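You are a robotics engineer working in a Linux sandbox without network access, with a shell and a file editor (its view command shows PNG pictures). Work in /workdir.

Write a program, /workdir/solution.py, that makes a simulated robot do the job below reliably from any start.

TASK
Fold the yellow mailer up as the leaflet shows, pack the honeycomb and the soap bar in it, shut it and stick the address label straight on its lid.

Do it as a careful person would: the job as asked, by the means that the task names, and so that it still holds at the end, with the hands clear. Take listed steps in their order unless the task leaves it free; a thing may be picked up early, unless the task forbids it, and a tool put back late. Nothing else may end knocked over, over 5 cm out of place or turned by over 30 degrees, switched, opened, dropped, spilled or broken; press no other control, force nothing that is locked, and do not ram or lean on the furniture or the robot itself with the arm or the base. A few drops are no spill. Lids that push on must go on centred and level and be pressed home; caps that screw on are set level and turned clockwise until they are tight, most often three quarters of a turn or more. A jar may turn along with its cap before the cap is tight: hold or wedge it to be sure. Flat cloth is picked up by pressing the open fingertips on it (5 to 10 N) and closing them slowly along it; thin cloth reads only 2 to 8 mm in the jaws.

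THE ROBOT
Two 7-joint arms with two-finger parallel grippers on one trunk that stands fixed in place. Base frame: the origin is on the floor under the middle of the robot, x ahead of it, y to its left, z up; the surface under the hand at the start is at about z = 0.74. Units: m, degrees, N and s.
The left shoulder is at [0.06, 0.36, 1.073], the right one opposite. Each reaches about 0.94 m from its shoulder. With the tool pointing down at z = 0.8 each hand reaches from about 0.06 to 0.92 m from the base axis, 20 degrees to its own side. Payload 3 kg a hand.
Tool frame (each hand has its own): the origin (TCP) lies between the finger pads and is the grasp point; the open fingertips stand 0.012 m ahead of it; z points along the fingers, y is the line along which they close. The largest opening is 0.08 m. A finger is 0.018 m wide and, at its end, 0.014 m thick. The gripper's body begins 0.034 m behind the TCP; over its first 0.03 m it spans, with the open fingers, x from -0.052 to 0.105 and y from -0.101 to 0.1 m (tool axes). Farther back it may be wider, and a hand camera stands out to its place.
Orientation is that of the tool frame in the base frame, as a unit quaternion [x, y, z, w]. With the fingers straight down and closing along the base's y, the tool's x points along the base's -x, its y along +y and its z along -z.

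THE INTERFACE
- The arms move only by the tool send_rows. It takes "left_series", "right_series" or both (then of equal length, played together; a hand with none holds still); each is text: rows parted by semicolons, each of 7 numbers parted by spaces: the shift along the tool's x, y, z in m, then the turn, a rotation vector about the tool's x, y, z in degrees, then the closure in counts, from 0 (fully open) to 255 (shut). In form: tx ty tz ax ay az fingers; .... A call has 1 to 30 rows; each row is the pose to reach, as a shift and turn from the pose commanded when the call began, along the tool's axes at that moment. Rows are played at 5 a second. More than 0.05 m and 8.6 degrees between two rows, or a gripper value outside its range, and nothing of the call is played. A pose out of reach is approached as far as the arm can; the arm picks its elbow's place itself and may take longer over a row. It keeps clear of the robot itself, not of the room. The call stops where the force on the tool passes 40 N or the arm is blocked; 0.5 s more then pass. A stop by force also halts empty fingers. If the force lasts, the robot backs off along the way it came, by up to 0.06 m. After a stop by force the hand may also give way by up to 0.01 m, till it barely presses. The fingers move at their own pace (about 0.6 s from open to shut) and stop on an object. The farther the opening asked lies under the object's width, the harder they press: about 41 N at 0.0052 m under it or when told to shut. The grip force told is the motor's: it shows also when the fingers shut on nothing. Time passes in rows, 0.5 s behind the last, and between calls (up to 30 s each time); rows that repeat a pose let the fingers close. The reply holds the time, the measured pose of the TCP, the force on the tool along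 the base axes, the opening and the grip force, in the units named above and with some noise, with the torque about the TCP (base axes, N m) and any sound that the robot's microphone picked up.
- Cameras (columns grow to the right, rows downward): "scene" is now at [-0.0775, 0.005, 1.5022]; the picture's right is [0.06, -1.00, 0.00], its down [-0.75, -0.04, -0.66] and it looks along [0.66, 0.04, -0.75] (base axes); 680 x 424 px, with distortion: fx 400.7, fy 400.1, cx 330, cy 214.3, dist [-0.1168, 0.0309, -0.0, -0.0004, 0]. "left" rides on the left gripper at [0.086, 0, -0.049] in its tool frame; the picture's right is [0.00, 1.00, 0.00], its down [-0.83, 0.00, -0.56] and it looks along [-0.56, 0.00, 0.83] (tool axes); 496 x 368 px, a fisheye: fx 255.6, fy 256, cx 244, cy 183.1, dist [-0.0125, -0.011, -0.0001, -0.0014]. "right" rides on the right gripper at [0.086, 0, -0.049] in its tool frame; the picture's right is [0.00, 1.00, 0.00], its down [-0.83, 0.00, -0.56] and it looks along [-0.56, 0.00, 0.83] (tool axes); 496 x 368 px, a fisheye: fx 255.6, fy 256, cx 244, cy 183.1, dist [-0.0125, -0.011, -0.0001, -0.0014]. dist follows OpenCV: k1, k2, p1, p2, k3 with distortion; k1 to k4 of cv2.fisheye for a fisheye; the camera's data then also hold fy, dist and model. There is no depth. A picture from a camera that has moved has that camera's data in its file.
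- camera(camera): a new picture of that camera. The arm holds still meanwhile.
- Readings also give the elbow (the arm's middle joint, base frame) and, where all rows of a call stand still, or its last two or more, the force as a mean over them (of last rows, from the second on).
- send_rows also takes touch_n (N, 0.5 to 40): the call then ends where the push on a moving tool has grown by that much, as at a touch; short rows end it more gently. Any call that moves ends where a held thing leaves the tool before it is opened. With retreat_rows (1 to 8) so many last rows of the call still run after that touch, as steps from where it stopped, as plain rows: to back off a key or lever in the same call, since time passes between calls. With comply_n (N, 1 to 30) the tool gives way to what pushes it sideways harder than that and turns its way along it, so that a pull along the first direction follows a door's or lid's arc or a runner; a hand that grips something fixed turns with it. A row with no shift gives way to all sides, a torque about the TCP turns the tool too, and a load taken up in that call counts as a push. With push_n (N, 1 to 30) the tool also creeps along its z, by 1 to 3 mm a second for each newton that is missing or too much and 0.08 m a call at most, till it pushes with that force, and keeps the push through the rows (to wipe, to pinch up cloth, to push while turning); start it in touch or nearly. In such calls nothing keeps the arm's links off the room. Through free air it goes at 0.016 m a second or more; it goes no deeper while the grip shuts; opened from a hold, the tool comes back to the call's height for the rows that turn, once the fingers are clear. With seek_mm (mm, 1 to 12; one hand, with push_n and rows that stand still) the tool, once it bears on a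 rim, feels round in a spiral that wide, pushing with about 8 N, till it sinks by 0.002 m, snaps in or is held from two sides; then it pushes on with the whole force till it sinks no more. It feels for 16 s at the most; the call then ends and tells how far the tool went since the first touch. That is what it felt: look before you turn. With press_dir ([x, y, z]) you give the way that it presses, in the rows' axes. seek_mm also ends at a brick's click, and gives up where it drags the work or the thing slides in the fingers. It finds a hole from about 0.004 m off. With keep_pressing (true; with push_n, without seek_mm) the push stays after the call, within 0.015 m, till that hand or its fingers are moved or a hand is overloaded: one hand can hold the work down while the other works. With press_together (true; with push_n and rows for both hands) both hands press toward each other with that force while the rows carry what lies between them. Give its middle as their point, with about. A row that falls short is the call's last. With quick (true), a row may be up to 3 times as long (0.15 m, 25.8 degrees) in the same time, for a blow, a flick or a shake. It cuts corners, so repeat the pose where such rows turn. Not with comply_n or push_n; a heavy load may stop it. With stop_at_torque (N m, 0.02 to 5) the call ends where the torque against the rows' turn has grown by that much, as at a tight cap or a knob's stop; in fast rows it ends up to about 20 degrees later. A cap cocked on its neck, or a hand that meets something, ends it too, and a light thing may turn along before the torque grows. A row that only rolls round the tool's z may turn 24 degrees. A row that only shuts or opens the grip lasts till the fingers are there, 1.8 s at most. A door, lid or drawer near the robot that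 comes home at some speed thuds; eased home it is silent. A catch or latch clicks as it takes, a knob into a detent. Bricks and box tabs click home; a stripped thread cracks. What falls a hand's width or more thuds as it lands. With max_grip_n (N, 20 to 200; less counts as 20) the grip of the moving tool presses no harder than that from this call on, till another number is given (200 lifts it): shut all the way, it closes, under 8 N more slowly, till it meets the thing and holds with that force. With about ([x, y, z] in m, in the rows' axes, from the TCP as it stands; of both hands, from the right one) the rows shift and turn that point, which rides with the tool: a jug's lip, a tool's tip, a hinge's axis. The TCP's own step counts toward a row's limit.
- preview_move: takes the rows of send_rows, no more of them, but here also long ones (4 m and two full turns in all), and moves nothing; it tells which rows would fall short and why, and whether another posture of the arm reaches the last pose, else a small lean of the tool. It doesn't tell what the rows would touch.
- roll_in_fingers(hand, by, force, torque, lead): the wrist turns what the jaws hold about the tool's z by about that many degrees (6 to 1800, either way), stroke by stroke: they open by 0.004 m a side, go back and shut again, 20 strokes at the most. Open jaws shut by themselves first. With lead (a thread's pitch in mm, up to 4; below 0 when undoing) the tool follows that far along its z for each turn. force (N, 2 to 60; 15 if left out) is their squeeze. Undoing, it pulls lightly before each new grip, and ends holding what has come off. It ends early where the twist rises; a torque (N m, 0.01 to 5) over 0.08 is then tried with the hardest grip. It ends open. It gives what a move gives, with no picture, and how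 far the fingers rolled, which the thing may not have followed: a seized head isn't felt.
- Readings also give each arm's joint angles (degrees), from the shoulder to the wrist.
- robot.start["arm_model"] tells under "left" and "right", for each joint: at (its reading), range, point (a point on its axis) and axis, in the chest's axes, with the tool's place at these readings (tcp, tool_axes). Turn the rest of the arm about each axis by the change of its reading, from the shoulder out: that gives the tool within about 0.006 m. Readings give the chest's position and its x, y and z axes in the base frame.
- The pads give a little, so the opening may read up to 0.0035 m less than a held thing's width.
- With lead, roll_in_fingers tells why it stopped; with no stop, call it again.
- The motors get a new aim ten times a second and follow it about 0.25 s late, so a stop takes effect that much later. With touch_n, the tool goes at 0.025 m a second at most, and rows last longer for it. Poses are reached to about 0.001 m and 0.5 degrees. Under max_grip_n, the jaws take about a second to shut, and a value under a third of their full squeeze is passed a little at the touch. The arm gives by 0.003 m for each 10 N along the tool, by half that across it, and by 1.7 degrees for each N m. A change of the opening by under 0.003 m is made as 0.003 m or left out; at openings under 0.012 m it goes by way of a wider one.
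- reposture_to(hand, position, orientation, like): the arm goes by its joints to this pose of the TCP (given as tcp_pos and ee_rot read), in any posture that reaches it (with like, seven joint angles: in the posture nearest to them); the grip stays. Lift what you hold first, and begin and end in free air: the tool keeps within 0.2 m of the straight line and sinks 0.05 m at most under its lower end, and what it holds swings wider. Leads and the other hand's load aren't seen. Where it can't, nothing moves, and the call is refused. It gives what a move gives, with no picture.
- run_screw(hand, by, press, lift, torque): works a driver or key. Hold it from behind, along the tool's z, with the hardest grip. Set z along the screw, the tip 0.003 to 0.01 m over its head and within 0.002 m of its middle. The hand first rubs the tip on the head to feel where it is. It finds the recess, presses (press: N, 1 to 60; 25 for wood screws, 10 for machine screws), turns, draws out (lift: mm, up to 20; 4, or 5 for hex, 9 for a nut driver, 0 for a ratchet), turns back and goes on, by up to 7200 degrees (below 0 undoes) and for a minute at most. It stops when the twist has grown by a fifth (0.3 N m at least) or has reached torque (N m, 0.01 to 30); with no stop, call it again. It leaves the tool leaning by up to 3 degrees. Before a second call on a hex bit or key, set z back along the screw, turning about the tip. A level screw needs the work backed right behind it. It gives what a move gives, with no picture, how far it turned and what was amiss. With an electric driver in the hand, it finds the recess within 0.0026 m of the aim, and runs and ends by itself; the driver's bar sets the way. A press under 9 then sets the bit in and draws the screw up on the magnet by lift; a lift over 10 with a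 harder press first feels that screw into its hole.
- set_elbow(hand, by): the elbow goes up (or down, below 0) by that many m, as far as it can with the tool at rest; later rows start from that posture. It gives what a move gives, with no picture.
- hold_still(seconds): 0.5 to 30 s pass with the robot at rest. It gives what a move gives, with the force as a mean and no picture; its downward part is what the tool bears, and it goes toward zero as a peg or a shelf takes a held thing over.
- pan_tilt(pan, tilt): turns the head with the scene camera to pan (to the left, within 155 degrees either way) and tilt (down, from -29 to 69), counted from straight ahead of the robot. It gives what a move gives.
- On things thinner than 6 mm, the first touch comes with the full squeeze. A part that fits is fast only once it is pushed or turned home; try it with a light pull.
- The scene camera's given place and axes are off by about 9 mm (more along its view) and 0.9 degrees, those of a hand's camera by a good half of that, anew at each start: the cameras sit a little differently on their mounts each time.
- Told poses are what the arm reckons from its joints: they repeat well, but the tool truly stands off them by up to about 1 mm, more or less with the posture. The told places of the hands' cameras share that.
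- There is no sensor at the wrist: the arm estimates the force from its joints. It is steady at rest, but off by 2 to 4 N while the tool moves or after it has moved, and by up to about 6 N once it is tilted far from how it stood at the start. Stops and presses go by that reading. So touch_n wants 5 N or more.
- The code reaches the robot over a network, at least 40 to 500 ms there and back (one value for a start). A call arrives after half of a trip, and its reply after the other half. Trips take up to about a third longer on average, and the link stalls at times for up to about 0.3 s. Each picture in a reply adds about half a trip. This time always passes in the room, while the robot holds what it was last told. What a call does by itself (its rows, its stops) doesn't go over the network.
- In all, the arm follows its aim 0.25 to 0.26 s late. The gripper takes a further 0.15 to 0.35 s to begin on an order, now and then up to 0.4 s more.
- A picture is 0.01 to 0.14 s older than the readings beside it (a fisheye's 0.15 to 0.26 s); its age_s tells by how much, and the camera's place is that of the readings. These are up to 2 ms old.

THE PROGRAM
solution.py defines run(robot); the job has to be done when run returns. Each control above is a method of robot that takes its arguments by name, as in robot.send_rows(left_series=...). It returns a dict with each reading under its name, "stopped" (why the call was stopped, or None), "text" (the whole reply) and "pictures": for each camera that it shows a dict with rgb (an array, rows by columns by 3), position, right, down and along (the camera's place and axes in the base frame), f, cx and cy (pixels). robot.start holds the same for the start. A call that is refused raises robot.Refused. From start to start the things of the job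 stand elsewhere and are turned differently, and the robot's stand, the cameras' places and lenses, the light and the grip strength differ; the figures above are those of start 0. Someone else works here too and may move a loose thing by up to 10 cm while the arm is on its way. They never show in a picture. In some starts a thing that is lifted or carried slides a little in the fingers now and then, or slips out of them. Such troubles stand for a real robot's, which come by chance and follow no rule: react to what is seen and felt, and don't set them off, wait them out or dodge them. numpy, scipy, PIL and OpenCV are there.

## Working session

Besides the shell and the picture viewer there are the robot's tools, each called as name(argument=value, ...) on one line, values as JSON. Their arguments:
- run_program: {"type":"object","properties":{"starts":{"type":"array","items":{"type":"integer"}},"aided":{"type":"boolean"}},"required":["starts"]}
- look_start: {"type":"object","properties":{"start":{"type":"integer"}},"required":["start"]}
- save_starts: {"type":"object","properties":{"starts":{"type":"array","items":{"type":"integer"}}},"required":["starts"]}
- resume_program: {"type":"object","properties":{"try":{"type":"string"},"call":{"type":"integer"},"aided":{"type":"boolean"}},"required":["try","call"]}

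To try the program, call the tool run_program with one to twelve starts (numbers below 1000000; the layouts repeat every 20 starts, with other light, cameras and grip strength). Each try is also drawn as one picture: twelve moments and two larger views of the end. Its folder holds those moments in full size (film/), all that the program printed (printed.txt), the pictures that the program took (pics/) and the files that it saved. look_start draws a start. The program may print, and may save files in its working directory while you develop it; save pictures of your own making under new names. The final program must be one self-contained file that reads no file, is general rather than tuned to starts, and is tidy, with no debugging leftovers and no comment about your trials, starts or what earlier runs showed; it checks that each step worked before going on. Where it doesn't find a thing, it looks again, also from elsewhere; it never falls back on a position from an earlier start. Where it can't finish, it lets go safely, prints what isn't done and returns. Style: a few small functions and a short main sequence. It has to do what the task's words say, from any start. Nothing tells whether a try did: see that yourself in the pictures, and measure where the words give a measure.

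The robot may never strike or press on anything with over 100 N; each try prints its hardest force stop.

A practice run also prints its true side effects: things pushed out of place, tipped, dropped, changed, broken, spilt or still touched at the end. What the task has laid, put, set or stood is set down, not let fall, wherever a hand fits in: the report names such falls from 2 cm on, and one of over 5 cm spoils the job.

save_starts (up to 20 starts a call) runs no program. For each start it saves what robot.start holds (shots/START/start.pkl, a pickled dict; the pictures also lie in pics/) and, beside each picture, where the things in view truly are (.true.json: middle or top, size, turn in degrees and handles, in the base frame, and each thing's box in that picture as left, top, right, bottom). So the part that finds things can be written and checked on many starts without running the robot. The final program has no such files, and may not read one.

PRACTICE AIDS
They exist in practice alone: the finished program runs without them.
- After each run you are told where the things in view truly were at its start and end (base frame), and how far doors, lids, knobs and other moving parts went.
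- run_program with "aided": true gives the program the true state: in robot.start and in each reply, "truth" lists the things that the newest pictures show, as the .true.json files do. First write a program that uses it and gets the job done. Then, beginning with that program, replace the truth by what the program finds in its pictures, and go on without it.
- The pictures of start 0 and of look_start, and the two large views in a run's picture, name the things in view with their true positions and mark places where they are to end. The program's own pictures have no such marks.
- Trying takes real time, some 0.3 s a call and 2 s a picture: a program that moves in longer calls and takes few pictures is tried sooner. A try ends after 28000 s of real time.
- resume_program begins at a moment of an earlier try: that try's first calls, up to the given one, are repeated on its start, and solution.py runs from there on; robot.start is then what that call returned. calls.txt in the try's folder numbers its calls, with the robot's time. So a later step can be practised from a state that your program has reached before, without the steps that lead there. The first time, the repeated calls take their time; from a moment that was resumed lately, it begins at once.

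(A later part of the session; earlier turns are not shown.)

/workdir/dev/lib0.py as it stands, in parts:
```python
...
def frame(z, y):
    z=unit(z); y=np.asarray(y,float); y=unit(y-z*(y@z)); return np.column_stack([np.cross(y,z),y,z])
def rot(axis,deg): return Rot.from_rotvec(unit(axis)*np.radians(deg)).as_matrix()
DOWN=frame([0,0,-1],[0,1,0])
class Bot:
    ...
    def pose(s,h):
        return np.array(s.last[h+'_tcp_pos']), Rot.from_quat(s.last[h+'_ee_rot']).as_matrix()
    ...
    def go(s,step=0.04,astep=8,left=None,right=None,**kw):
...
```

View /tmp/a.png

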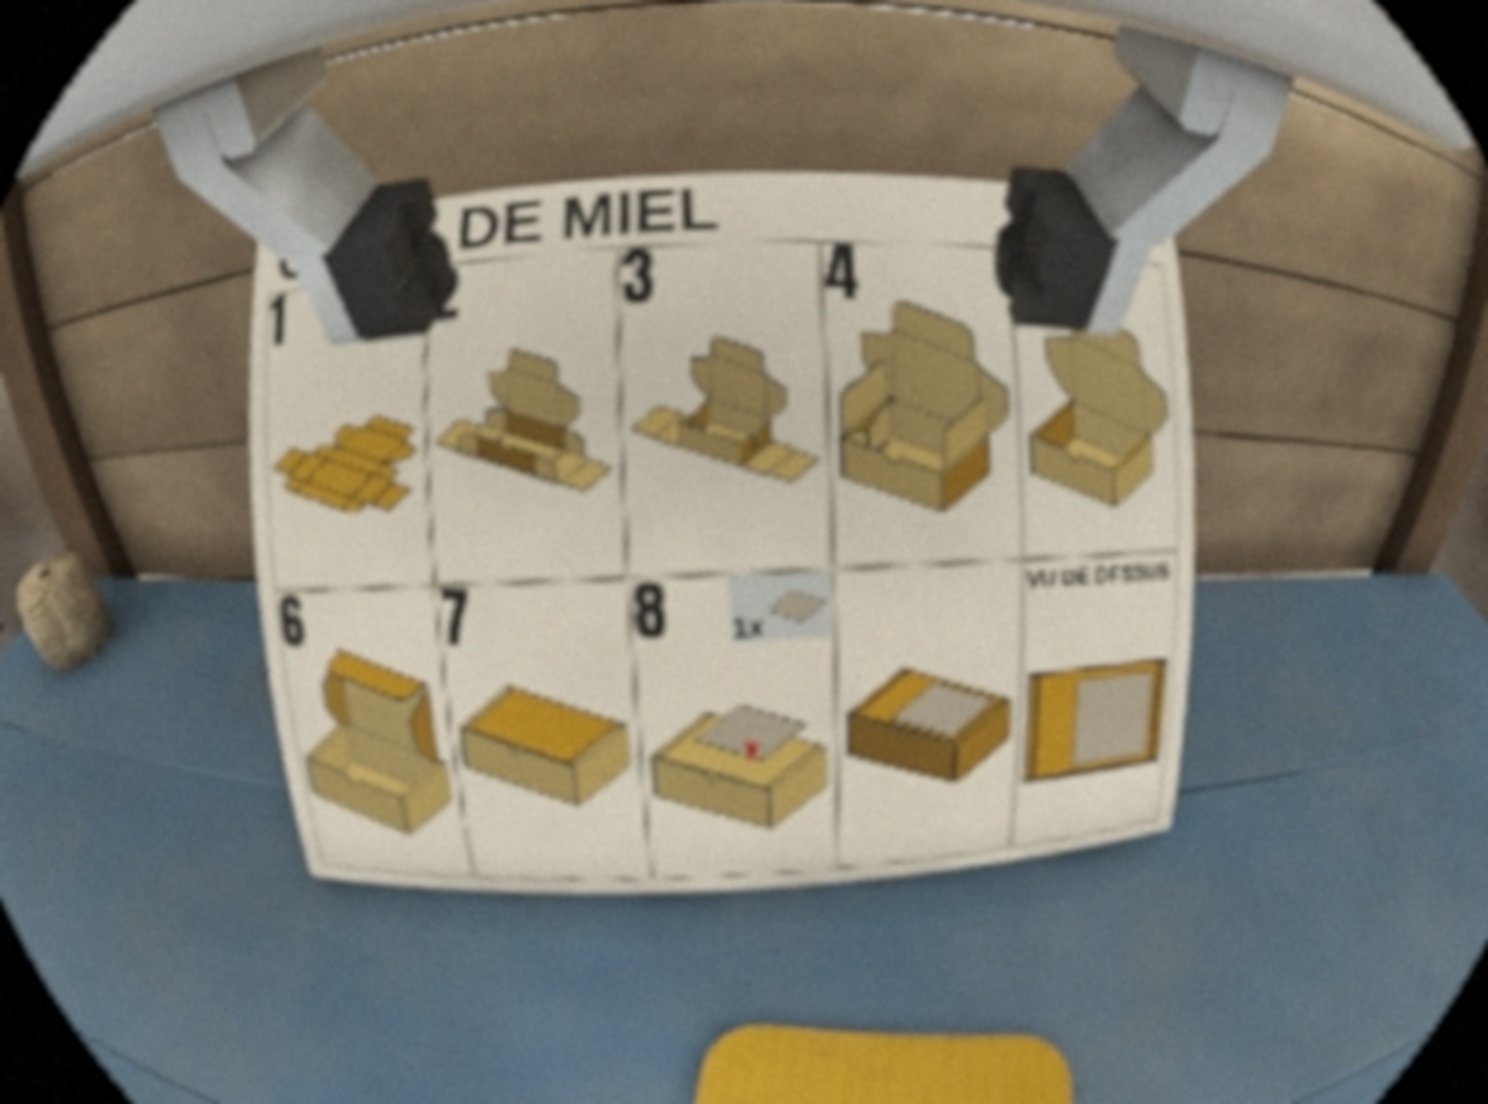

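View /tmp/b.png

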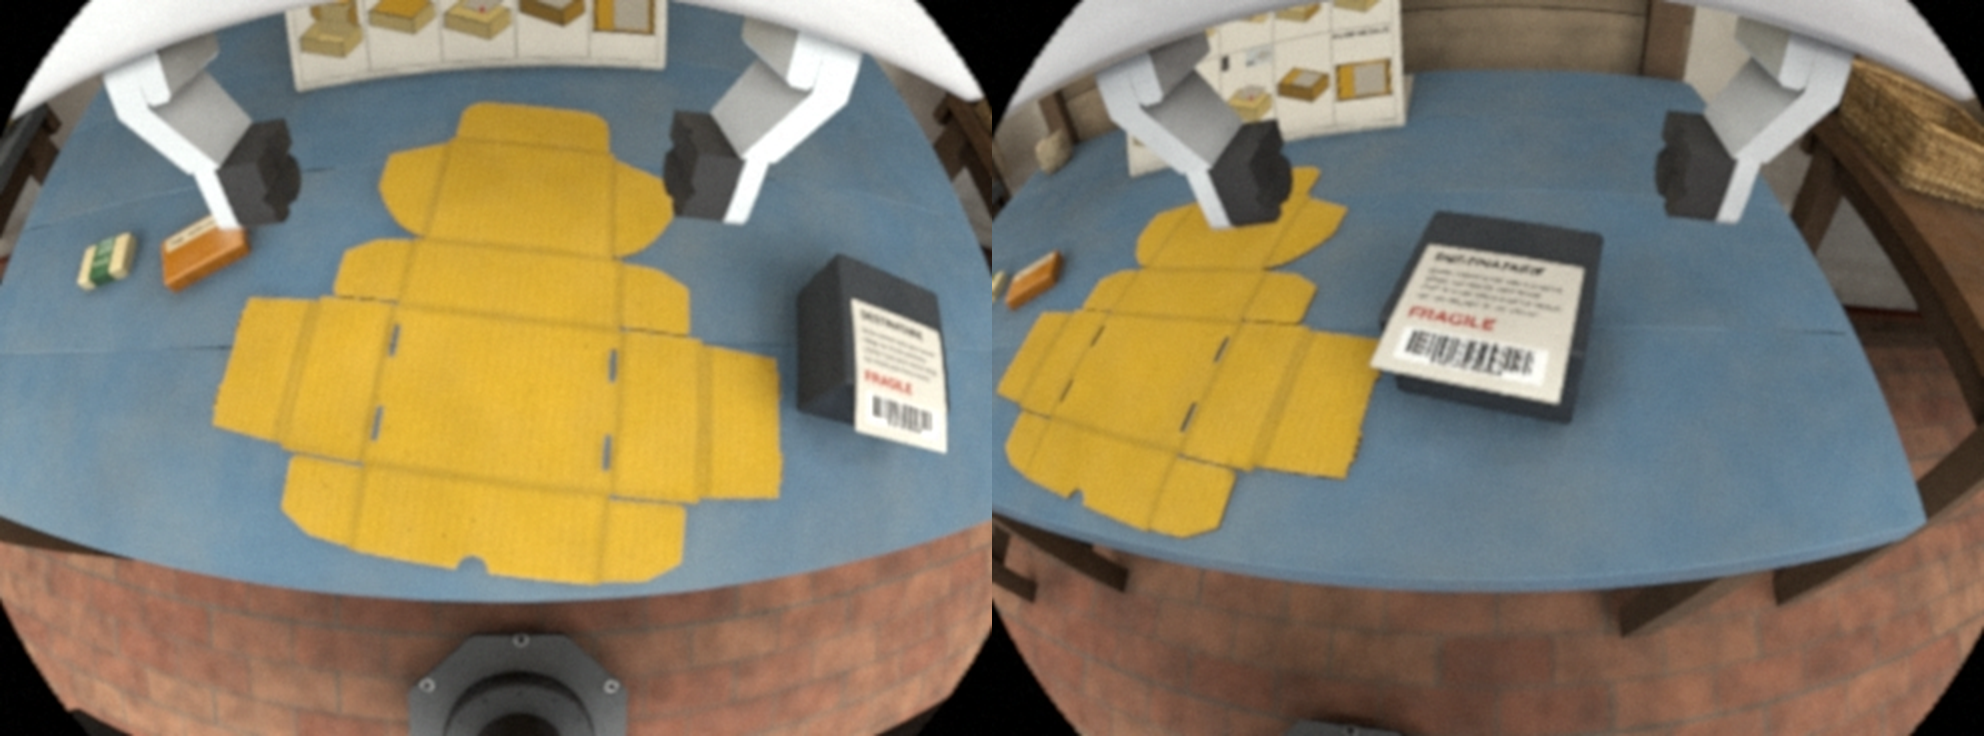

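View /workdir/runs/002_start0/film.png

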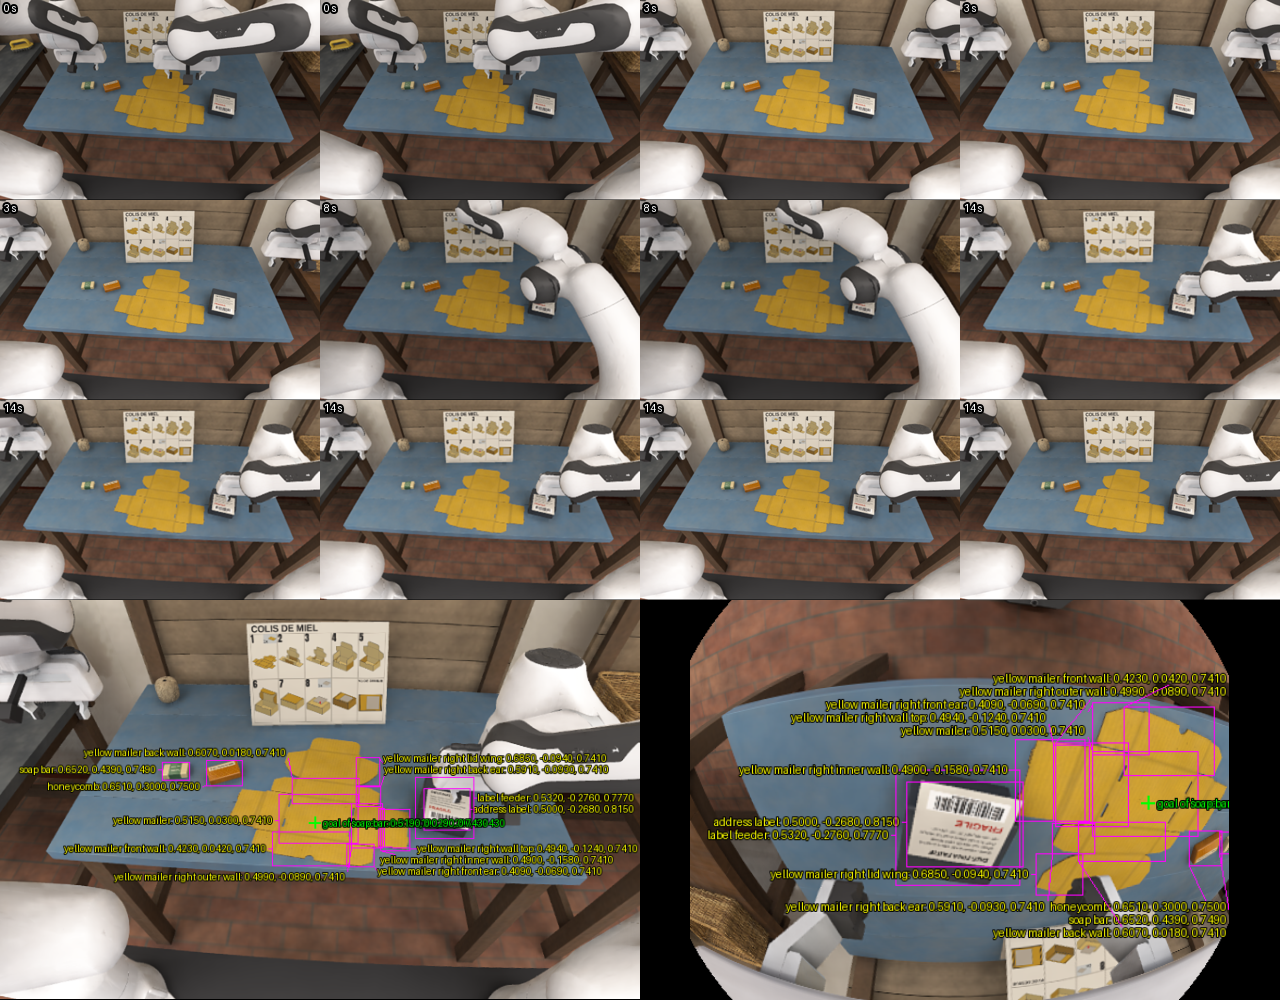

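```bash
cd /workdir; cat > dev/vis0.py <<'EOF'
import numpy as np, cv2, json
from PIL import Image
def load(path):
    d=json.load(open(path+'.json')); d={k:(np.array(v) if isinstance(v,list) else v) for k,v in d.items()}
    d['rgb']=np.array(Image.open(path+'.png').convert('RGB')); return d
def project(pic,P):
    C=(np.asarray(P)-pic['position'])@np.column_stack([pic['right'],pic['down'],pic['along']])
    k=pic['dist']
    if pic['model']=='fisheye':
        r=np.hypot(C[...,0],C[...,1])+1e-12; th=np.arctan2(r,C[...,2]); t2=th*th
        s=th*(1+t2*(k[0]+t2*(k[1]+t2*(k[2]+t2*k[3]))))/r; x,y=C[...,0]*s,C[...,1]*s
    else:
        x,y=C[...,0]/C[...,2],C[...,1]/C[...,2]; r2=x*x+y*y; g=1+r2*(k[0]+r2*(k[1]+r2*k[4]))
        x,y=x*g+2*k[2]*x*y+k[3]*(r2+2*x*x), y*g+k[2]*(r2+2*y*y)+2*k[3]*x*y
    return np.stack([pic['f']*x+pic['cx'],pic['fy']*y+pic['cy']],-1)
def rectify(pic,o,ex,ey,xr,yr,res):
    xs=np.arange(xr[0],xr[1],res); ys=np.arange(yr[1],yr[0],-res)
    P=np.asarray(o)+xs[None,:,None]*np.asarray(ex)+ys[:,None,None]*np.asarray(ey)
    uv=project(pic,P).astype(np.float32)
    return cv2.remap(pic['rgb'],uv[...,0],uv[...,1],cv2.INTER_CUBIC)
EOF
python3 -c "
import sys; sys.path.insert(0,'dev')
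from vis0 import *
p=load('runs/002_start0/pics/009_right')
a=np.radians(-97.4); u=np.array([np.cos(a),np.sin(a),0]); v=np.array([-np.sin(a),np.cos(a),0])
im=rectify(p,[0.515,0.030,0.743],u,v,(-.25,.25),(-.15,.32),0.0004)
for x in range(-240,250,20):
    X=int((x+250)/0.4); cv2.line(im,(X,0),(X,im.shape[0]),(255,255,255) if x%100 else (255,0,0),1) if x%100==0 else cv2.line(im,(X,0),(X,15),(255,255,255),1); cv2.putText(im,str(x),(X-12,28),0,0.35,(255,255,255))
for y in range(-140,320,20):
    Y=int((320-y)/0.4); cv2.line(im,(0,Y),(im.shape[1] if y%100==0 else 15,Y),(255,0,0),1); cv2.putText(im,str(y),(18,Y+4),0,0.35,(255,255,255))
Image.fromarray(im).save('/tmp/a.png')
"; python3 -c "import mujoco" ; python3 -c "import matplotlib; print(matplotlib.__version__)"; which gcc g++ cc; python3 -c "import numba"
```

```text
Traceback (most recent call last):
  File "<string>", line 1, in <module>
    import matplotlib; print(matplotlib.__version__)
    ^^^^^^^^^^^^^^^^^
ModuleNotFoundError: No module named 'matplotlib'
which: no gcc in (/usr/local/sbin:/usr/local/bin:/usr/sbin:/usr/bin:/sbin:/bin)
which: no g++ in (/usr/local/sbin:/usr/local/bin:/usr/sbin:/usr/bin:/sbin:/bin)
which: no cc in (/usr/local/sbin:/usr/local/bin:/usr/sbin:/usr/bin:/sbin:/bin)
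Traceback (most recent call last):
  File "<string>", line 1, in <module>
    import numba
ModuleNotFoundError: No module named 'numba'
```

View /tmp/a.png

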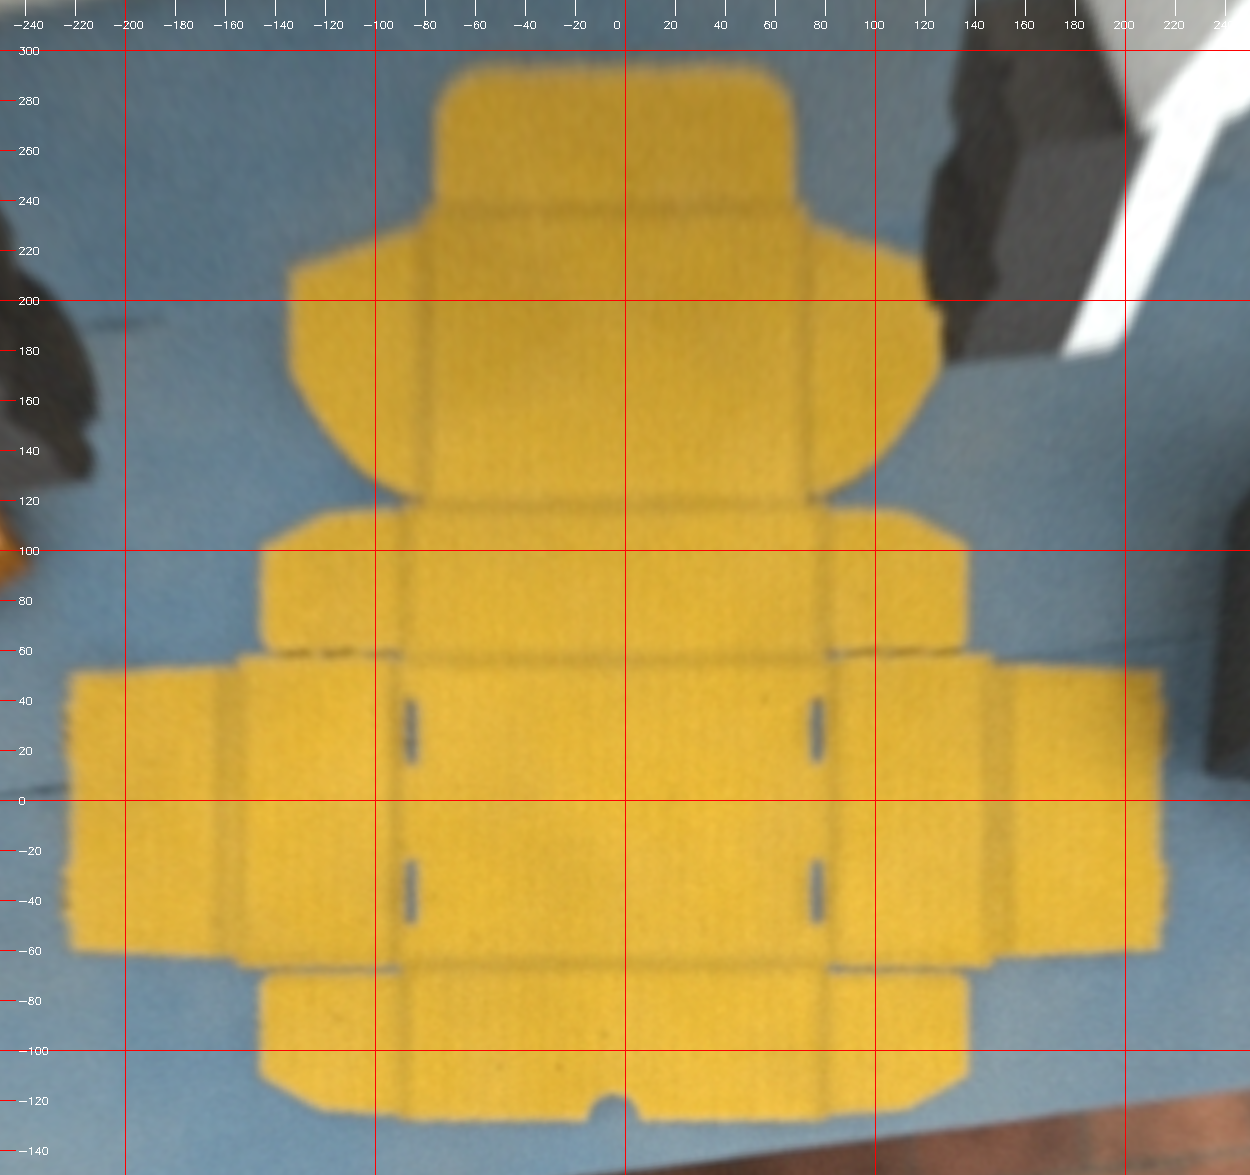

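```bash
cd /workdir; cat > dev/lib1.py <<'EOF'
TIP=0.012
SHORT={'front wall':'F','back wall':'B','left front ear':'lfe','right front ear':'rfe','left back ear':'lbe','right back ear':'rbe','left outer wall':'Lo','left wall top':'Lt','left inner wall':'Li','right outer wall':'Ro','right wall top':'Rt','right inner wall':'Ri','lid':'lid','left lid wing':'lw','right lid wing':'rw','tuck flap':'tuck'}
def truth(r): return {t['name']:t for t in r.get('truth',[])}
def tstr(r):
    T=truth(r); s=' '.join('%s=%.0f'%(v,T['yellow mailer '+k]['now']) for k,v in SHORT.items() if 'yellow mailer '+k in T and abs(T['yellow mailer '+k]['now'])>=0.5)
    m=T.get('yellow mailer')
    if m: s+=' | %s y%.0f t%.0f'%(m['centre'],m['yaw'],m['tilt'])
    return s
class Box:
    def __init__(s,x,y,yaw,z=0.74):
        s.o=np.array([x,y,z]); s.R=rot([0,0,1],yaw); s.yaw=yaw
    def p(s,u,v,w): return s.o+s.R@np.array([u,v,w])/1000
    def inv(s,p): return s.R.T@(np.asarray(p)-s.o)*1000
    def tip(s,uvw,z=(0,0,-1),y=(1,0,0),g=None):
        R=s.R@frame(z,y); p=s.p(*uvw)-R[:,2]*TIP
        return (p,R) if g is None else (p,R,g)
def true_box(r):
    T=truth(r); m=T['yellow mailer']; yaw=m['yaw']; c=np.array(m['centre'])
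    a=T.get('yellow mailer left outer wall'); b=T.get('yellow mailer right outer wall')
    if a and b:
        d=np.array(b['pivot'])-np.array(a['pivot']); y2=np.degrees(np.arctan2(d[1],d[0])); y2=yaw+(y2-yaw+180)%360-180
        yaw=np.clip(y2,yaw-.5,yaw+.5); c=(c+np.array(a['pivot'])+np.array(b['pivot']))/3
    return Box(c[0],c[1],yaw)
def show(b,B,tag,hands=('left','right')):
    r=b.last; s='%-8s t%.0f '%(tag,r['t'])
    for h in hands:
        p,R=b.pose(h); s+='%s%s F%s '%(h[0],np.round(B.inv(p+R[:,2]*TIP),1).tolist(),np.round(B.R.T@np.array(r[h+'_contact_force']),1).tolist())
    print(s,tstr(r))
    ex=[l for l in r['text'].split('\n') if not any(l.startswith(k) for k in ('t:','left_','right_','chest','head','left joints allow','right joints allow'))]
    if ex: print('      !',' / '.join(ex)[:400])
EOF
cat > dev/e2.py <<'EOF'
def run(robot):
    b=Bot(robot)
    b.go(left=[([0.45,0.45,1.0],DOWN)],right=[([0.45,-0.4,1.0],DOWN)])
    r=robot.camera(camera='scene'); B=true_box(r); print(B.o,B.yaw)
    # left holds the left inner wall, tool x outward (-u): z=down,y=? x=y cross z
    yl=(0,1,0)   # x = y x z = (0,1,0)x(0,0,-1) = (-1,0,0)
    b.go(left=[B.tip((-195,0,100),y=yl,g=0),B.tip((-195,0,15),y=yl)]); show(b,B,'above')
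    for w in (6,4,3,2,1,0,-1,-2):
        b.go(left=[B.tip((-195,0,w),y=yl)]); show(b,B,'w%d'%w,['left'])
    # right: shut, tool x toward robot (-v): y=(-1,0,0)
    yr=(-1,0,0)
    b.go(right=[B.tip((40,-140,150),y=yr,g=255),B.tip((40,-140,10),y=yr)]); show(b,B,'above')
    for w in (4,2,1,0.5):
        b.go(right=[B.tip((40,-140,w),y=yr)]); show(b,B,'w%d'%w,['right'])
    for v in (-135,-133,-132,-131.5,-131):
        b.go(right=[B.tip((40,v,0.5),y=yr)]); show(b,B,'v%d'%v,['right'])
    for a in (2,4,8,12,16,20,30,45):
        v=-61.5-60.5*np.cos(np.radians(a))-9; w=0.5+max(0,62*np.sin(np.radians(a))-3)
        b.go(step=0.003,right=[B.tip((40,v,w),y=yr)]); show(b,B,'a%d'%a,['right'])
    b.last=robot.camera(camera='scene'); print(tstr(b.last))
    robot.camera(camera='right')
EOF
cat dev/lib0.py dev/lib1.py dev/e2.py > solution.py
```

```text
(no output)
```

run_program(starts=[0], aided=true)

```text
start 0: the program ran to its end; ended at 35 s after 31 calls; force stops 0; side effects: hp box left inner is still touched; picture: runs/003_start0/film.png
truly, at the start (base frame, m): yellow mailer middle [0.515, 0.03, 0.741], turned -97.0 degrees; honeycomb middle [0.651, 0.3, 0.75], turned 115.0 degrees; yellow mailer inside top [0.519, 0.029, 0.743], turned -97.0 degrees; soap bar middle [0.652, 0.439, 0.749], turned 99.0 degrees; address label middle [0.5, -0.268, 0.815], turned -104.0 degrees; yellow mailer left inner wall middle [0.539, 0.218, 0.741], turned to 0.0 degrees (shut 90.0, open 0.0); yellow mailer left wall top middle [0.535, 0.184, 0.741], turned to 0.0 degrees (shut 90.0, open 0.0); yellow mailer left outer wall middle [0.53, 0.149, 0.741], turned to 0.0 degrees (shut 90.0, open 0.0); yellow mailer right front ear middle [0.409,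 -0.069, 0.741], turned to -0.0 degrees (shut 90.0, open 0.0); yellow mailer left front ear middle [0.438, 0.153, 0.741], turned to -0.0 degrees (shut 90.0, open 0.0); yellow mailer right outer wall middle [0.499, -0.089, 0.741], turned to 0.0 degrees (shut 90.0, open 0.0); yellow mailer front wall middle [0.423, 0.042, 0.741], turned to 0.0 degrees (shut 90.0, open 0.0); yellow mailer left back ear middle [0.62, 0.13, 0.741], turned to 0.0 degrees (shut 90.0, open 0.0); yellow mailer right wall top middle [0.494, -0.124, 0.741], turned to 0.0 degrees (shut 90.0, open 0.0); yellow mailer right inner wall middle [0.49, -0.158, 0.741], turned to 0.0 degrees (shut 90.0, open 0.0); yellow mailer right back ear middle [0.591, -0.093, 0.741], turned to 0.0 degrees (shut 90.0, open 0.0)
truly, at the end (base frame, m): yellow mailer middle [0.516, 0.03, 0.742], turned -97.0 degrees; honeycomb middle [0.651, 0.3, 0.75], turned 115.0 degrees; yellow mailer inside top [0.52, 0.029, 0.743], turned -97.0 degrees; soap bar middle [0.652, 0.439, 0.749], turned 99.0 degrees; address label middle [0.5, -0.268, 0.815], turned -104.0 degrees; yellow mailer left inner wall middle [0.54, 0.218, 0.741], turned to 0.1 degrees (shut 90.0, open 0.0); yellow mailer left wall top middle [0.535, 0.183, 0.741], turned to -0.1 degrees (shut 90.0, open 0.0); yellow mailer front wall middle [0.424, 0.041, 0.742], turned to 0.5 degrees (shut 90.0, open 0.0); yellow mailer left outer wall middle [0.531, 0.149, 0.742], turned to -0.0 degrees (shut 90.0, open 0.0); yellow mailer right front ear middle [0.411, -0.07, 0.742], turned to 0.0 degrees (shut 90.0, open 0.0); yellow mailer left back ear middle [0.621, 0.13, 0.742], turned to 0.0 degrees (shut 90.0, open 0.0); yellow mailer left front ear middle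 [0.439, 0.153, 0.742], turned to 0.0 degrees (shut 90.0, open 0.0); yellow mailer right outer wall middle [0.501, -0.089, 0.742], turned to -0.0 degrees (shut 90.0, open 0.0); yellow mailer right wall top middle [0.497, -0.124, 0.742], turned to -0.0 degrees (shut 90.0, open 0.0); yellow mailer right inner wall middle [0.493, -0.158, 0.742], turned to -0.0 degrees (shut 90.0, open 0.0); yellow mailer left lid wing middle [0.713, 0.106, 0.742], turned to 0.0 degrees (shut 90.0, open 0.0)
truly, parts that move: yellow mailer left inner wall turns from 90 (shut) to 0 (open) degrees: 0 at the start, 0 to 0.1 on the way, 0.1 at the end; yellow mailer left wall top turns from 90 (shut) to 0 (open) degrees: 0 at the start, -0.1 to 0 on the way, -0.1 at the end; yellow mailer left outer wall turns from 90 (shut) to 0 (open) degrees: 0 at the start, 0 to 0 on the way, -0 at the end; yellow mailer right front ear turns from 90 (shut) to 0 (open) degrees: -0 at the start, -0 to -0 on the way, 0 at the end; yellow mailer left front ear turns from 90 (shut) to 0 (open) degrees: -0 at the start, -0 to -0 on the way, 0 at the end; yellow mailer right outer wall turns from 90 (shut) to 0 (open) degrees: 0 at the start, 0 to 0 on the way, -0 at the end; yellow mailer front wall turns from 90 (shut) to 0 (open) degrees: 0 at the start, 0 to 0.5 on the way, 0.5 at the end; yellow mailer left back ear turns from 90 (shut) to 0 (open) degrees: 0 at the start, 0 to 0 on the way, 0 at the end
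[0.5147 0.03   0.74  ] -97.44532484714685
above    t7 l[-195.0, 0.6, 15.3] F[1.6, -1.3, 1.0] r[434.7, -9.1, 247.8] F[1.5, -1.5, 0.0]   | [0.515, 0.03, 0.741] y-97 t0
w6       t8 l[-195.0, 0.1, 5.9] F[0.0, -1.6, 1.3]   | [0.515, 0.03, 0.741] y-97 t0
w4       t8 l[-195.2, -0.0, 4.0] F[-0.4, -1.0, 3.1]   | [0.515, 0.03, 0.742] y-97 t0
w3       t9 l[-195.2, -0.1, 3.7] F[-0.1, -1.2, 5.6]   | [0.515, 0.03, 0.742] y-97 t0
w2       t10 l[-195.2, -0.1, 3.6] F[-0.5, -2.1, 8.3]   | [0.515, 0.03, 0.742] y-97 t0
w1       t11 l[-195.2, -0.1, 3.6] F[-0.7, -3.1, 10.8]   | [0.515, 0.03, 0.742] y-97 t0
w0       t12 l[-195.2, -0.1, 3.6] F[-0.9, -3.8, 13.1]   | [0.515, 0.03, 0.742] y-97 t0
w-1      t13 l[-195.2, -0.1, 3.6] F[-1.0, -4.1, 13.6]   | [0.515, 0.03, 0.742] y-97 t0
w-2      t14 l[-195.2, -0.1, 3.6] F[-1.2, -4.9, 16.1]   | [0.515, 0.03, 0.742] y-97 t0
above    t17 l[-195.2, -0.1, 3.6] F[-0.4, -4.9, 16.2] r[39.7, -140.8, 10.2] F[2.7, -0.1, 2.9]   | [0.515, 0.03, 0.742] y-97 t0
w4       t18 r[39.8, -140.6, 4.0] F[3.0, -0.0, 1.9]   | [0.515, 0.03, 0.742] y-97 t0
w2       t19 r[40.2, -140.7, 2.3] F[1.9, 0.3, 1.6]   | [0.515, 0.03, 0.742] y-97 t0
w1       t20 r[40.1, -140.8, 1.2] F[1.7, 0.7, 1.0]   | [0.515, 0.03, 0.742] y-97 t0
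w0       t21 r[40.1, -140.8, 1.2] F[1.7, 0.6, 0.9]   | [0.515, 0.03, 0.742] y-97 t0
v-135    t21 r[39.8, -135.2, 0.8] F[1.8, 0.1, 0.0]   | [0.515, 0.03, 0.742] y-97 t0
v-133    t22 r[39.5, -133.5, 1.2] F[1.7, 0.3, 0.7]   | [0.515, 0.03, 0.742] y-97 t0
v-132    t23 r[39.5, -133.0, 1.1] F[1.7, -0.8, 0.3]   | [0.515, 0.03, 0.742] y-97 t0
v-131    t24 r[39.5, -132.8, 1.2] F[2.1, -1.1, 0.6]   | [0.515, 0.03, 0.742] y-97 t0
v-131    t25 r[39.6, -131.8, 0.5] F[2.9, -1.6, 1.5]   | [0.516, 0.03, 0.742] y-97 t0
a2       t26 r[39.6, -131.8, 0.5] F[2.4, -1.3, 1.4]   | [0.516, 0.03, 0.742] y-97 t0
a4       t27 r[39.7, -131.4, 1.2] F[2.6, -1.5, -0.4]   | [0.516, 0.03, 0.742] y-97 t0
a8       t28 r[40.2, -131.2, 6.7] F[2.3, 1.3, -0.6]  F=0 | [0.516, 0.03, 0.742] y-97 t0
a12      t29 r[39.9, -130.3, 10.5] F[1.8, 1.6, -0.6]  F=0 | [0.516, 0.03, 0.742] y-97 t0
a16      t30 r[39.9, -129.5, 13.9] F[2.7, 0.9, -0.7]  F=0 | [0.516, 0.03, 0.742] y-97 t0
a20      t31 r[39.8, -127.8, 18.3] F[3.5, 1.7, -0.7]  F=0 | [0.516, 0.03, 0.742] y-97 t0
a30      t32 r[39.6, -122.9, 28.8] F[3.8, 1.3, -0.2]  F=0 | [0.516, 0.03, 0.742] y-97 t0
a45      t34 r[39.7, -114.0, 41.0] F[3.3, 0.4, 0.0]  F=0 | [0.516, 0.03, 0.742] y-97 t0
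F=0 | [0.516, 0.03, 0.742] y-97 t0
```

```bash
cd /workdir; cat > dev/e2.py <<'EOF'
def run(robot):
    b=Bot(robot)
    b.go(left=[([0.45,0.45,1.0],DOWN)],right=[([0.45,-0.4,1.0],DOWN)])
    r=robot.camera(camera='scene'); B=true_box(r); print(B.o,B.yaw)
    yl=(0,1,0)
    b.go(left=[B.tip((-190,0,100),y=yl,g=0),B.tip((-190,0,15),y=yl)])
    b.go(step=0.003,left=[B.tip((-190,0,-4),y=yl)]); show(b,B,'hold',['left'])
    yr=(-1,0,0)
    U=-30
    b.go(right=[B.tip((U,-140,150),y=yr,g=255),B.tip((U,-140,10),y=yr)]); show(b,B,'above')
    b.go(step=0.002,right=[B.tip((U,-140,-5),y=yr)],touch_n=5); show(b,B,'table',['right'])
    b.go(right=[B.tip((U,-140,0.5),y=yr)]); show(b,B,'w',['right'])
    b.go(step=0.001,right=[B.tip((U,-125,0.5),y=yr)],touch_n=5); show(b,B,'edge',['right'])
    p,R=b.pose('right'); v0=B.inv(p)[1]
    b.go(right=[B.tip((U,v0+1.5,0.5),y=yr)]); show(b,B,'push',['right'])
    for a in (2,4,8,12,16,20,30,45):
        v=v0+2+62*(1-np.cos(np.radians(a))); w=0.5+62*np.sin(np.radians(a))
        b.go(step=0.002,right=[B.tip((U,v,w),y=yr)]); show(b,B,'a%d'%a,['right'])
    robot.camera(camera='right')
    b.go(step=0.005,right=[B.tip((U,-140,40),y=yr)]); show(b,B,'back',['right'])
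    b.last=robot.camera(camera='scene'); print(tstr(b.last))
EOF
cat dev/lib0.py dev/lib1.py dev/e2.py > solution.py
```

```text
(no output)
```

run_program(starts=[0], aided=true)

```text
start 0: the program ran to its end; ended at 34 s after 20 calls; force stops 0; side effects: hp box left inner is still touched; picture: runs/004_start0/film.png
truly, at the start (base frame, m): yellow mailer middle [0.515, 0.03, 0.741], turned -97.0 degrees; honeycomb middle [0.651, 0.3, 0.75], turned 115.0 degrees; yellow mailer inside top [0.519, 0.029, 0.743], turned -97.0 degrees; soap bar middle [0.652, 0.439, 0.749], turned 99.0 degrees; address label middle [0.5, -0.268, 0.815], turned -104.0 degrees; yellow mailer left inner wall middle [0.539, 0.218, 0.741], turned to 0.0 degrees (shut 90.0, open 0.0); yellow mailer left wall top middle [0.535, 0.184, 0.741], turned to 0.0 degrees (shut 90.0, open 0.0); yellow mailer left outer wall middle [0.53, 0.149, 0.741], turned to 0.0 degrees (shut 90.0, open 0.0); yellow mailer right front ear middle [0.409, -0.069, 0.741], turned to -0.0 degrees (shut 90.0, open 0.0); yellow mailer left front ear middle [0.438, 0.153, 0.741], turned to -0.0 degrees (shut 90.0, open 0.0); yellow mailer right outer wall middle [0.499, -0.089, 0.741], turned to 0.0 degrees (shut 90.0, open 0.0); yellow mailer front wall middle [0.423, 0.042, 0.741], turned to 0.0 degrees (shut 90.0, open 0.0); yellow mailer left back ear middle [0.62, 0.13, 0.741], turned to 0.0 degrees (shut 90.0, open 0.0); yellow mailer right wall top middle [0.494, -0.124, 0.741], turned to 0.0 degrees (shut 90.0, open 0.0); yellow mailer right inner wall middle [0.49, -0.158, 0.741], turned to 0.0 degrees (shut 90.0, open 0.0); yellow mailer right back ear middle [0.591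, -0.093, 0.741], turned to 0.0 degrees (shut 90.0, open 0.0)
truly, at the end (base frame, m): yellow mailer middle [0.515, 0.03, 0.742], turned -97.0 degrees; honeycomb middle [0.651, 0.3, 0.75], turned 115.0 degrees; yellow mailer inside top [0.519, 0.029, 0.743], turned -97.0 degrees; soap bar middle [0.652, 0.439, 0.749], turned 99.0 degrees; address label middle [0.5, -0.268, 0.815], turned -104.0 degrees; yellow mailer left inner wall middle [0.539, 0.218, 0.741], turned to 0.1 degrees (shut 90.0, open 0.0); yellow mailer left wall top middle [0.535, 0.184, 0.741], turned to -0.1 degrees (shut 90.0, open 0.0); yellow mailer left outer wall middle [0.53, 0.149, 0.741], turned to -0.0 degrees (shut 90.0, open 0.0); yellow mailer left back ear middle [0.62, 0.129, 0.742], turned to -0.0 degrees (shut 90.0, open 0.0); yellow mailer left front ear middle [0.438, 0.153, 0.742], turned to -0.0 degrees (shut 90.0, open 0.0); yellow mailer left lid wing middle [0.712, 0.105, 0.742], turned to -0.0 degrees (shut 90.0, open 0.0); yellow mailer back wall middle [0.607, 0.018, 0.742], turned to -0.0 degrees (shut 90.0, open 0.0); yellow mailer front wall middle [0.423, 0.042, 0.742], turned to 0.0 degrees (shut 90.0, open 0.0); yellow mailer right front ear middle [0.409, -0.07, 0.742], turned to 0.0 degrees (shut 90.0, open 0.0); yellow mailer lid middle [0.698, 0.006, 0.742], turned to 0.0 degrees (shut 90.0, open 0.0); yellow mailer right outer wall middle [0.499, -0.089, 0.742], turned to 0.0 degrees (shut 90.0, open 0.0)
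truly, parts that move: yellow mailer left inner wall turns from 90 (shut) to 0 (open) degrees: 0 at the start, 0 to 0.1 on the way, 0.1 at the end; yellow mailer left wall top turns from 90 (shut) to 0 (open) degrees: 0 at the start, -0.1 to 0 on the way, -0.1 at the end; yellow mailer left outer wall turns from 90 (shut) to 0 (open) degrees: 0 at the start, 0 to 0 on the way, -0 at the end; yellow mailer right front ear turns from 90 (shut) to 0 (open) degrees: -0 at the start, -0 to -0 on the way, 0 at the end; yellow mailer left front ear turns from 90 (shut) to 0 (open) degrees: -0 at the start, -0 to -0 on the way, -0 at the end; yellow mailer right outer wall turns from 90 (shut) to 0 (open) degrees: 0 at the start, 0 to 0 on the way, 0 at the end; yellow mailer front wall turns from 90 (shut) to 0 (open) degrees: 0 at the start, 0 to 0 on the way, 0 at the end; yellow mailer left back ear turns from 90 (shut) to 0 (open) degrees: 0 at the start, 0 to 0 on the way, -0 at the end
[0.5147 0.03   0.74  ] -97.44532484714685
hold     t9 l[-190.0, 0.2, 3.4] F[-2.1, -7.4, 19.8]   | [0.515, 0.03, 0.742] y-97 t0
above    t12 l[-190.0, 0.3, 3.4] F[-2.1, -7.1, 20.1] r[23.4, -124.9, 161.7] F[2.9, 0.2, 0.2]   | [0.515, 0.03, 0.742] y-97 t0
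      ! right hand out of reach, approached as far as the arm can: row 12 (row 12: the arm would meet the other arm; short by 0.018 m and 0.0 degrees)
table    t14 r[23.0, -124.7, 157.2] F[2.0, 0.8, 1.4]   | [0.515, 0.03, 0.742] y-97 t0
      ! right hand out of reach, approached as far as the arm can: row 4 (row 4: the arm would meet the other arm; short by 0.003 m and 0.0 degrees)
w        t15 r[23.1, -125.2, 162.5] F[1.9, 0.4, 1.1]   | [0.515, 0.03, 0.742] y-97 t0
edge     t18 r[23.2, -119.0, 162.0] F[1.8, 0.0, 0.6]   | [0.515, 0.03, 0.742] y-97 t0
      ! right hand out of reach, approached as far as the arm can: row 10 (row 10: the arm would meet the other arm; short by 0.004 m and 0.0 degrees)
push     t18 r[23.2, -119.0, 162.1] F[1.8, 0.0, 0.6]   | [0.515, 0.03, 0.742] y-97 t0
      ! right hand out of reach, approached as far as the arm can: row 1 (row 1: the arm would meet the other arm; short by 0.007 m and 0.0 degrees)
a2       t19 r[22.9, -118.7, 164.9] F[1.5, 0.2, 0.9]   | [0.515, 0.03, 0.742] y-97 t0
a4       t21 r[22.8, -118.6, 166.9] F[1.4, 0.3, 1.3]   | [0.515, 0.03, 0.742] y-97 t0
a8       t22 r[22.7, -118.0, 171.1] F[1.7, 1.0, 0.5]   | [0.515, 0.03, 0.742] y-97 t0
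a12      t23 r[22.7, -117.5, 175.3] F[1.8, 0.5, 1.0]   | [0.515, 0.03, 0.742] y-97 t0
a16      t24 r[22.7, -116.1, 179.3] F[3.3, 0.7, 0.2]   | [0.515, 0.03, 0.742] y-97 t0
a20      t26 r[23.0, -115.1, 183.3] F[3.2, 0.4, 1.0]   | [0.515, 0.03, 0.742] y-97 t0
a30      t28 r[22.2, -111.0, 193.4] F[2.6, 1.4, -0.4]   | [0.515, 0.03, 0.742] y-97 t0
a45      t31 r[21.6, -101.4, 206.0] F[3.3, 0.0, 0.0]   | [0.515, 0.03, 0.742] y-97 t0
back     t34 r[22.3, -142.2, 202.0] F[2.1, 1.1, 1.0]   | [0.515, 0.03, 0.742] y-97 t0
 | [0.515, 0.03, 0.742] y-97 t0
```

```bash
cd /workdir; ls runs/004_start0/film; python3 -c "
from PIL import Image
import glob
f=sorted(glob.glob('runs/004_start0/film/*'))
a=Image.open(f[5]); print(a.size)
b=Image.open(sorted(glob.glob('runs/004_start0/pics/*right.png'))[-1]).rotate(180)
W=Image.new('RGB',(a.size[0]+496,max(a.size[1],368))); W.paste(a,(0,0)); W.paste(b,(a.size[0],0)); W.save('/tmp/a.png')"
```

```text
00_0s.png
01_3s.png
02_3s.png
03_9s.png
04_14s.png
05_19s.png
06_19s.png
07_26s.png
08_31s.png
09_34s.png
10_34s.png
11_34s.png
(640, 400)
```

View /tmp/a.png

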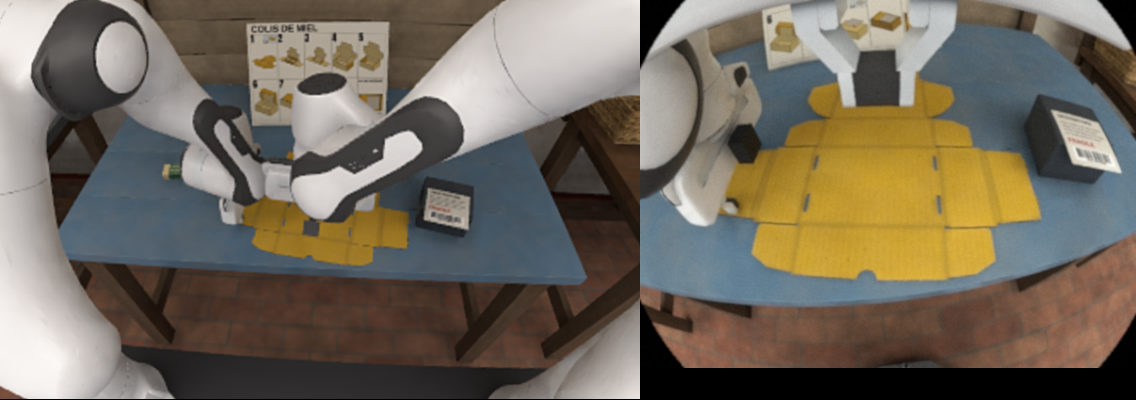

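```bash
cd /workdir; cat > dev/e2.py <<'EOF'
def run(robot):
    b=Bot(robot)
    b.go(left=[([0.45,0.45,1.0],DOWN)],right=[([0.45,-0.4,1.0],DOWN)])
    r=robot.camera(camera='scene'); B=true_box(r); print(B.o,B.yaw)
    yl=(0,-1,0); zl=(np.sin(np.radians(25)),0,-np.cos(np.radians(25)))
    yl=(0,1,0)
    b.go(left=[B.tip((-185,0,100),z=zl,y=yl,g=0),B.tip((-185,0,15),z=zl,y=yl)])
    b.go(step=0.003,left=[B.tip((-185,0,0),z=zl,y=yl)]); show(b,B,'hold',['left'])
    yr=(-1,0,0)
    U=25
    b.go(right=[B.tip((U,-140,150),y=yr,g=255),B.tip((U,-140,10),y=yr)]); show(b,B,'above')
    b.go(step=0.002,right=[B.tip((U,-140,-5),y=yr)],touch_n=5); show(b,B,'table',['right'])
    b.go(right=[B.tip((U,-140,0.5),y=yr)]); show(b,B,'w',['right'])
    b.go(step=0.001,right=[B.tip((U,-125,0.5),y=yr)],touch_n=5); show(b,B,'edge',['right'])
    p,R=b.pose('right'); v0=B.inv(p)[1]
    b.go(right=[B.tip((U,v0+1.5,0.5),y=yr)]); show(b,B,'push',['right'])
    for a in (2,4,8,12,16,20,30,45):
        v=v0+2+62*(1-np.cos(np.radians(a))); w=0.5+62*np.sin(np.radians(a))
        b.go(step=0.002,right=[B.tip((U,v,w),y=yr)]); show(b,B,'a%d'%a,['right'])
    robot.camera(camera='right')
    b.go(step=0.005,right=[B.tip((U,-140,40),y=yr)]); show(b,B,'back',['right'])
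    b.last=robot.camera(camera='scene'); print(tstr(b.last))
EOF
cat dev/lib0.py dev/lib1.py dev/e2.py > solution.py
```

```text
(no output)
```

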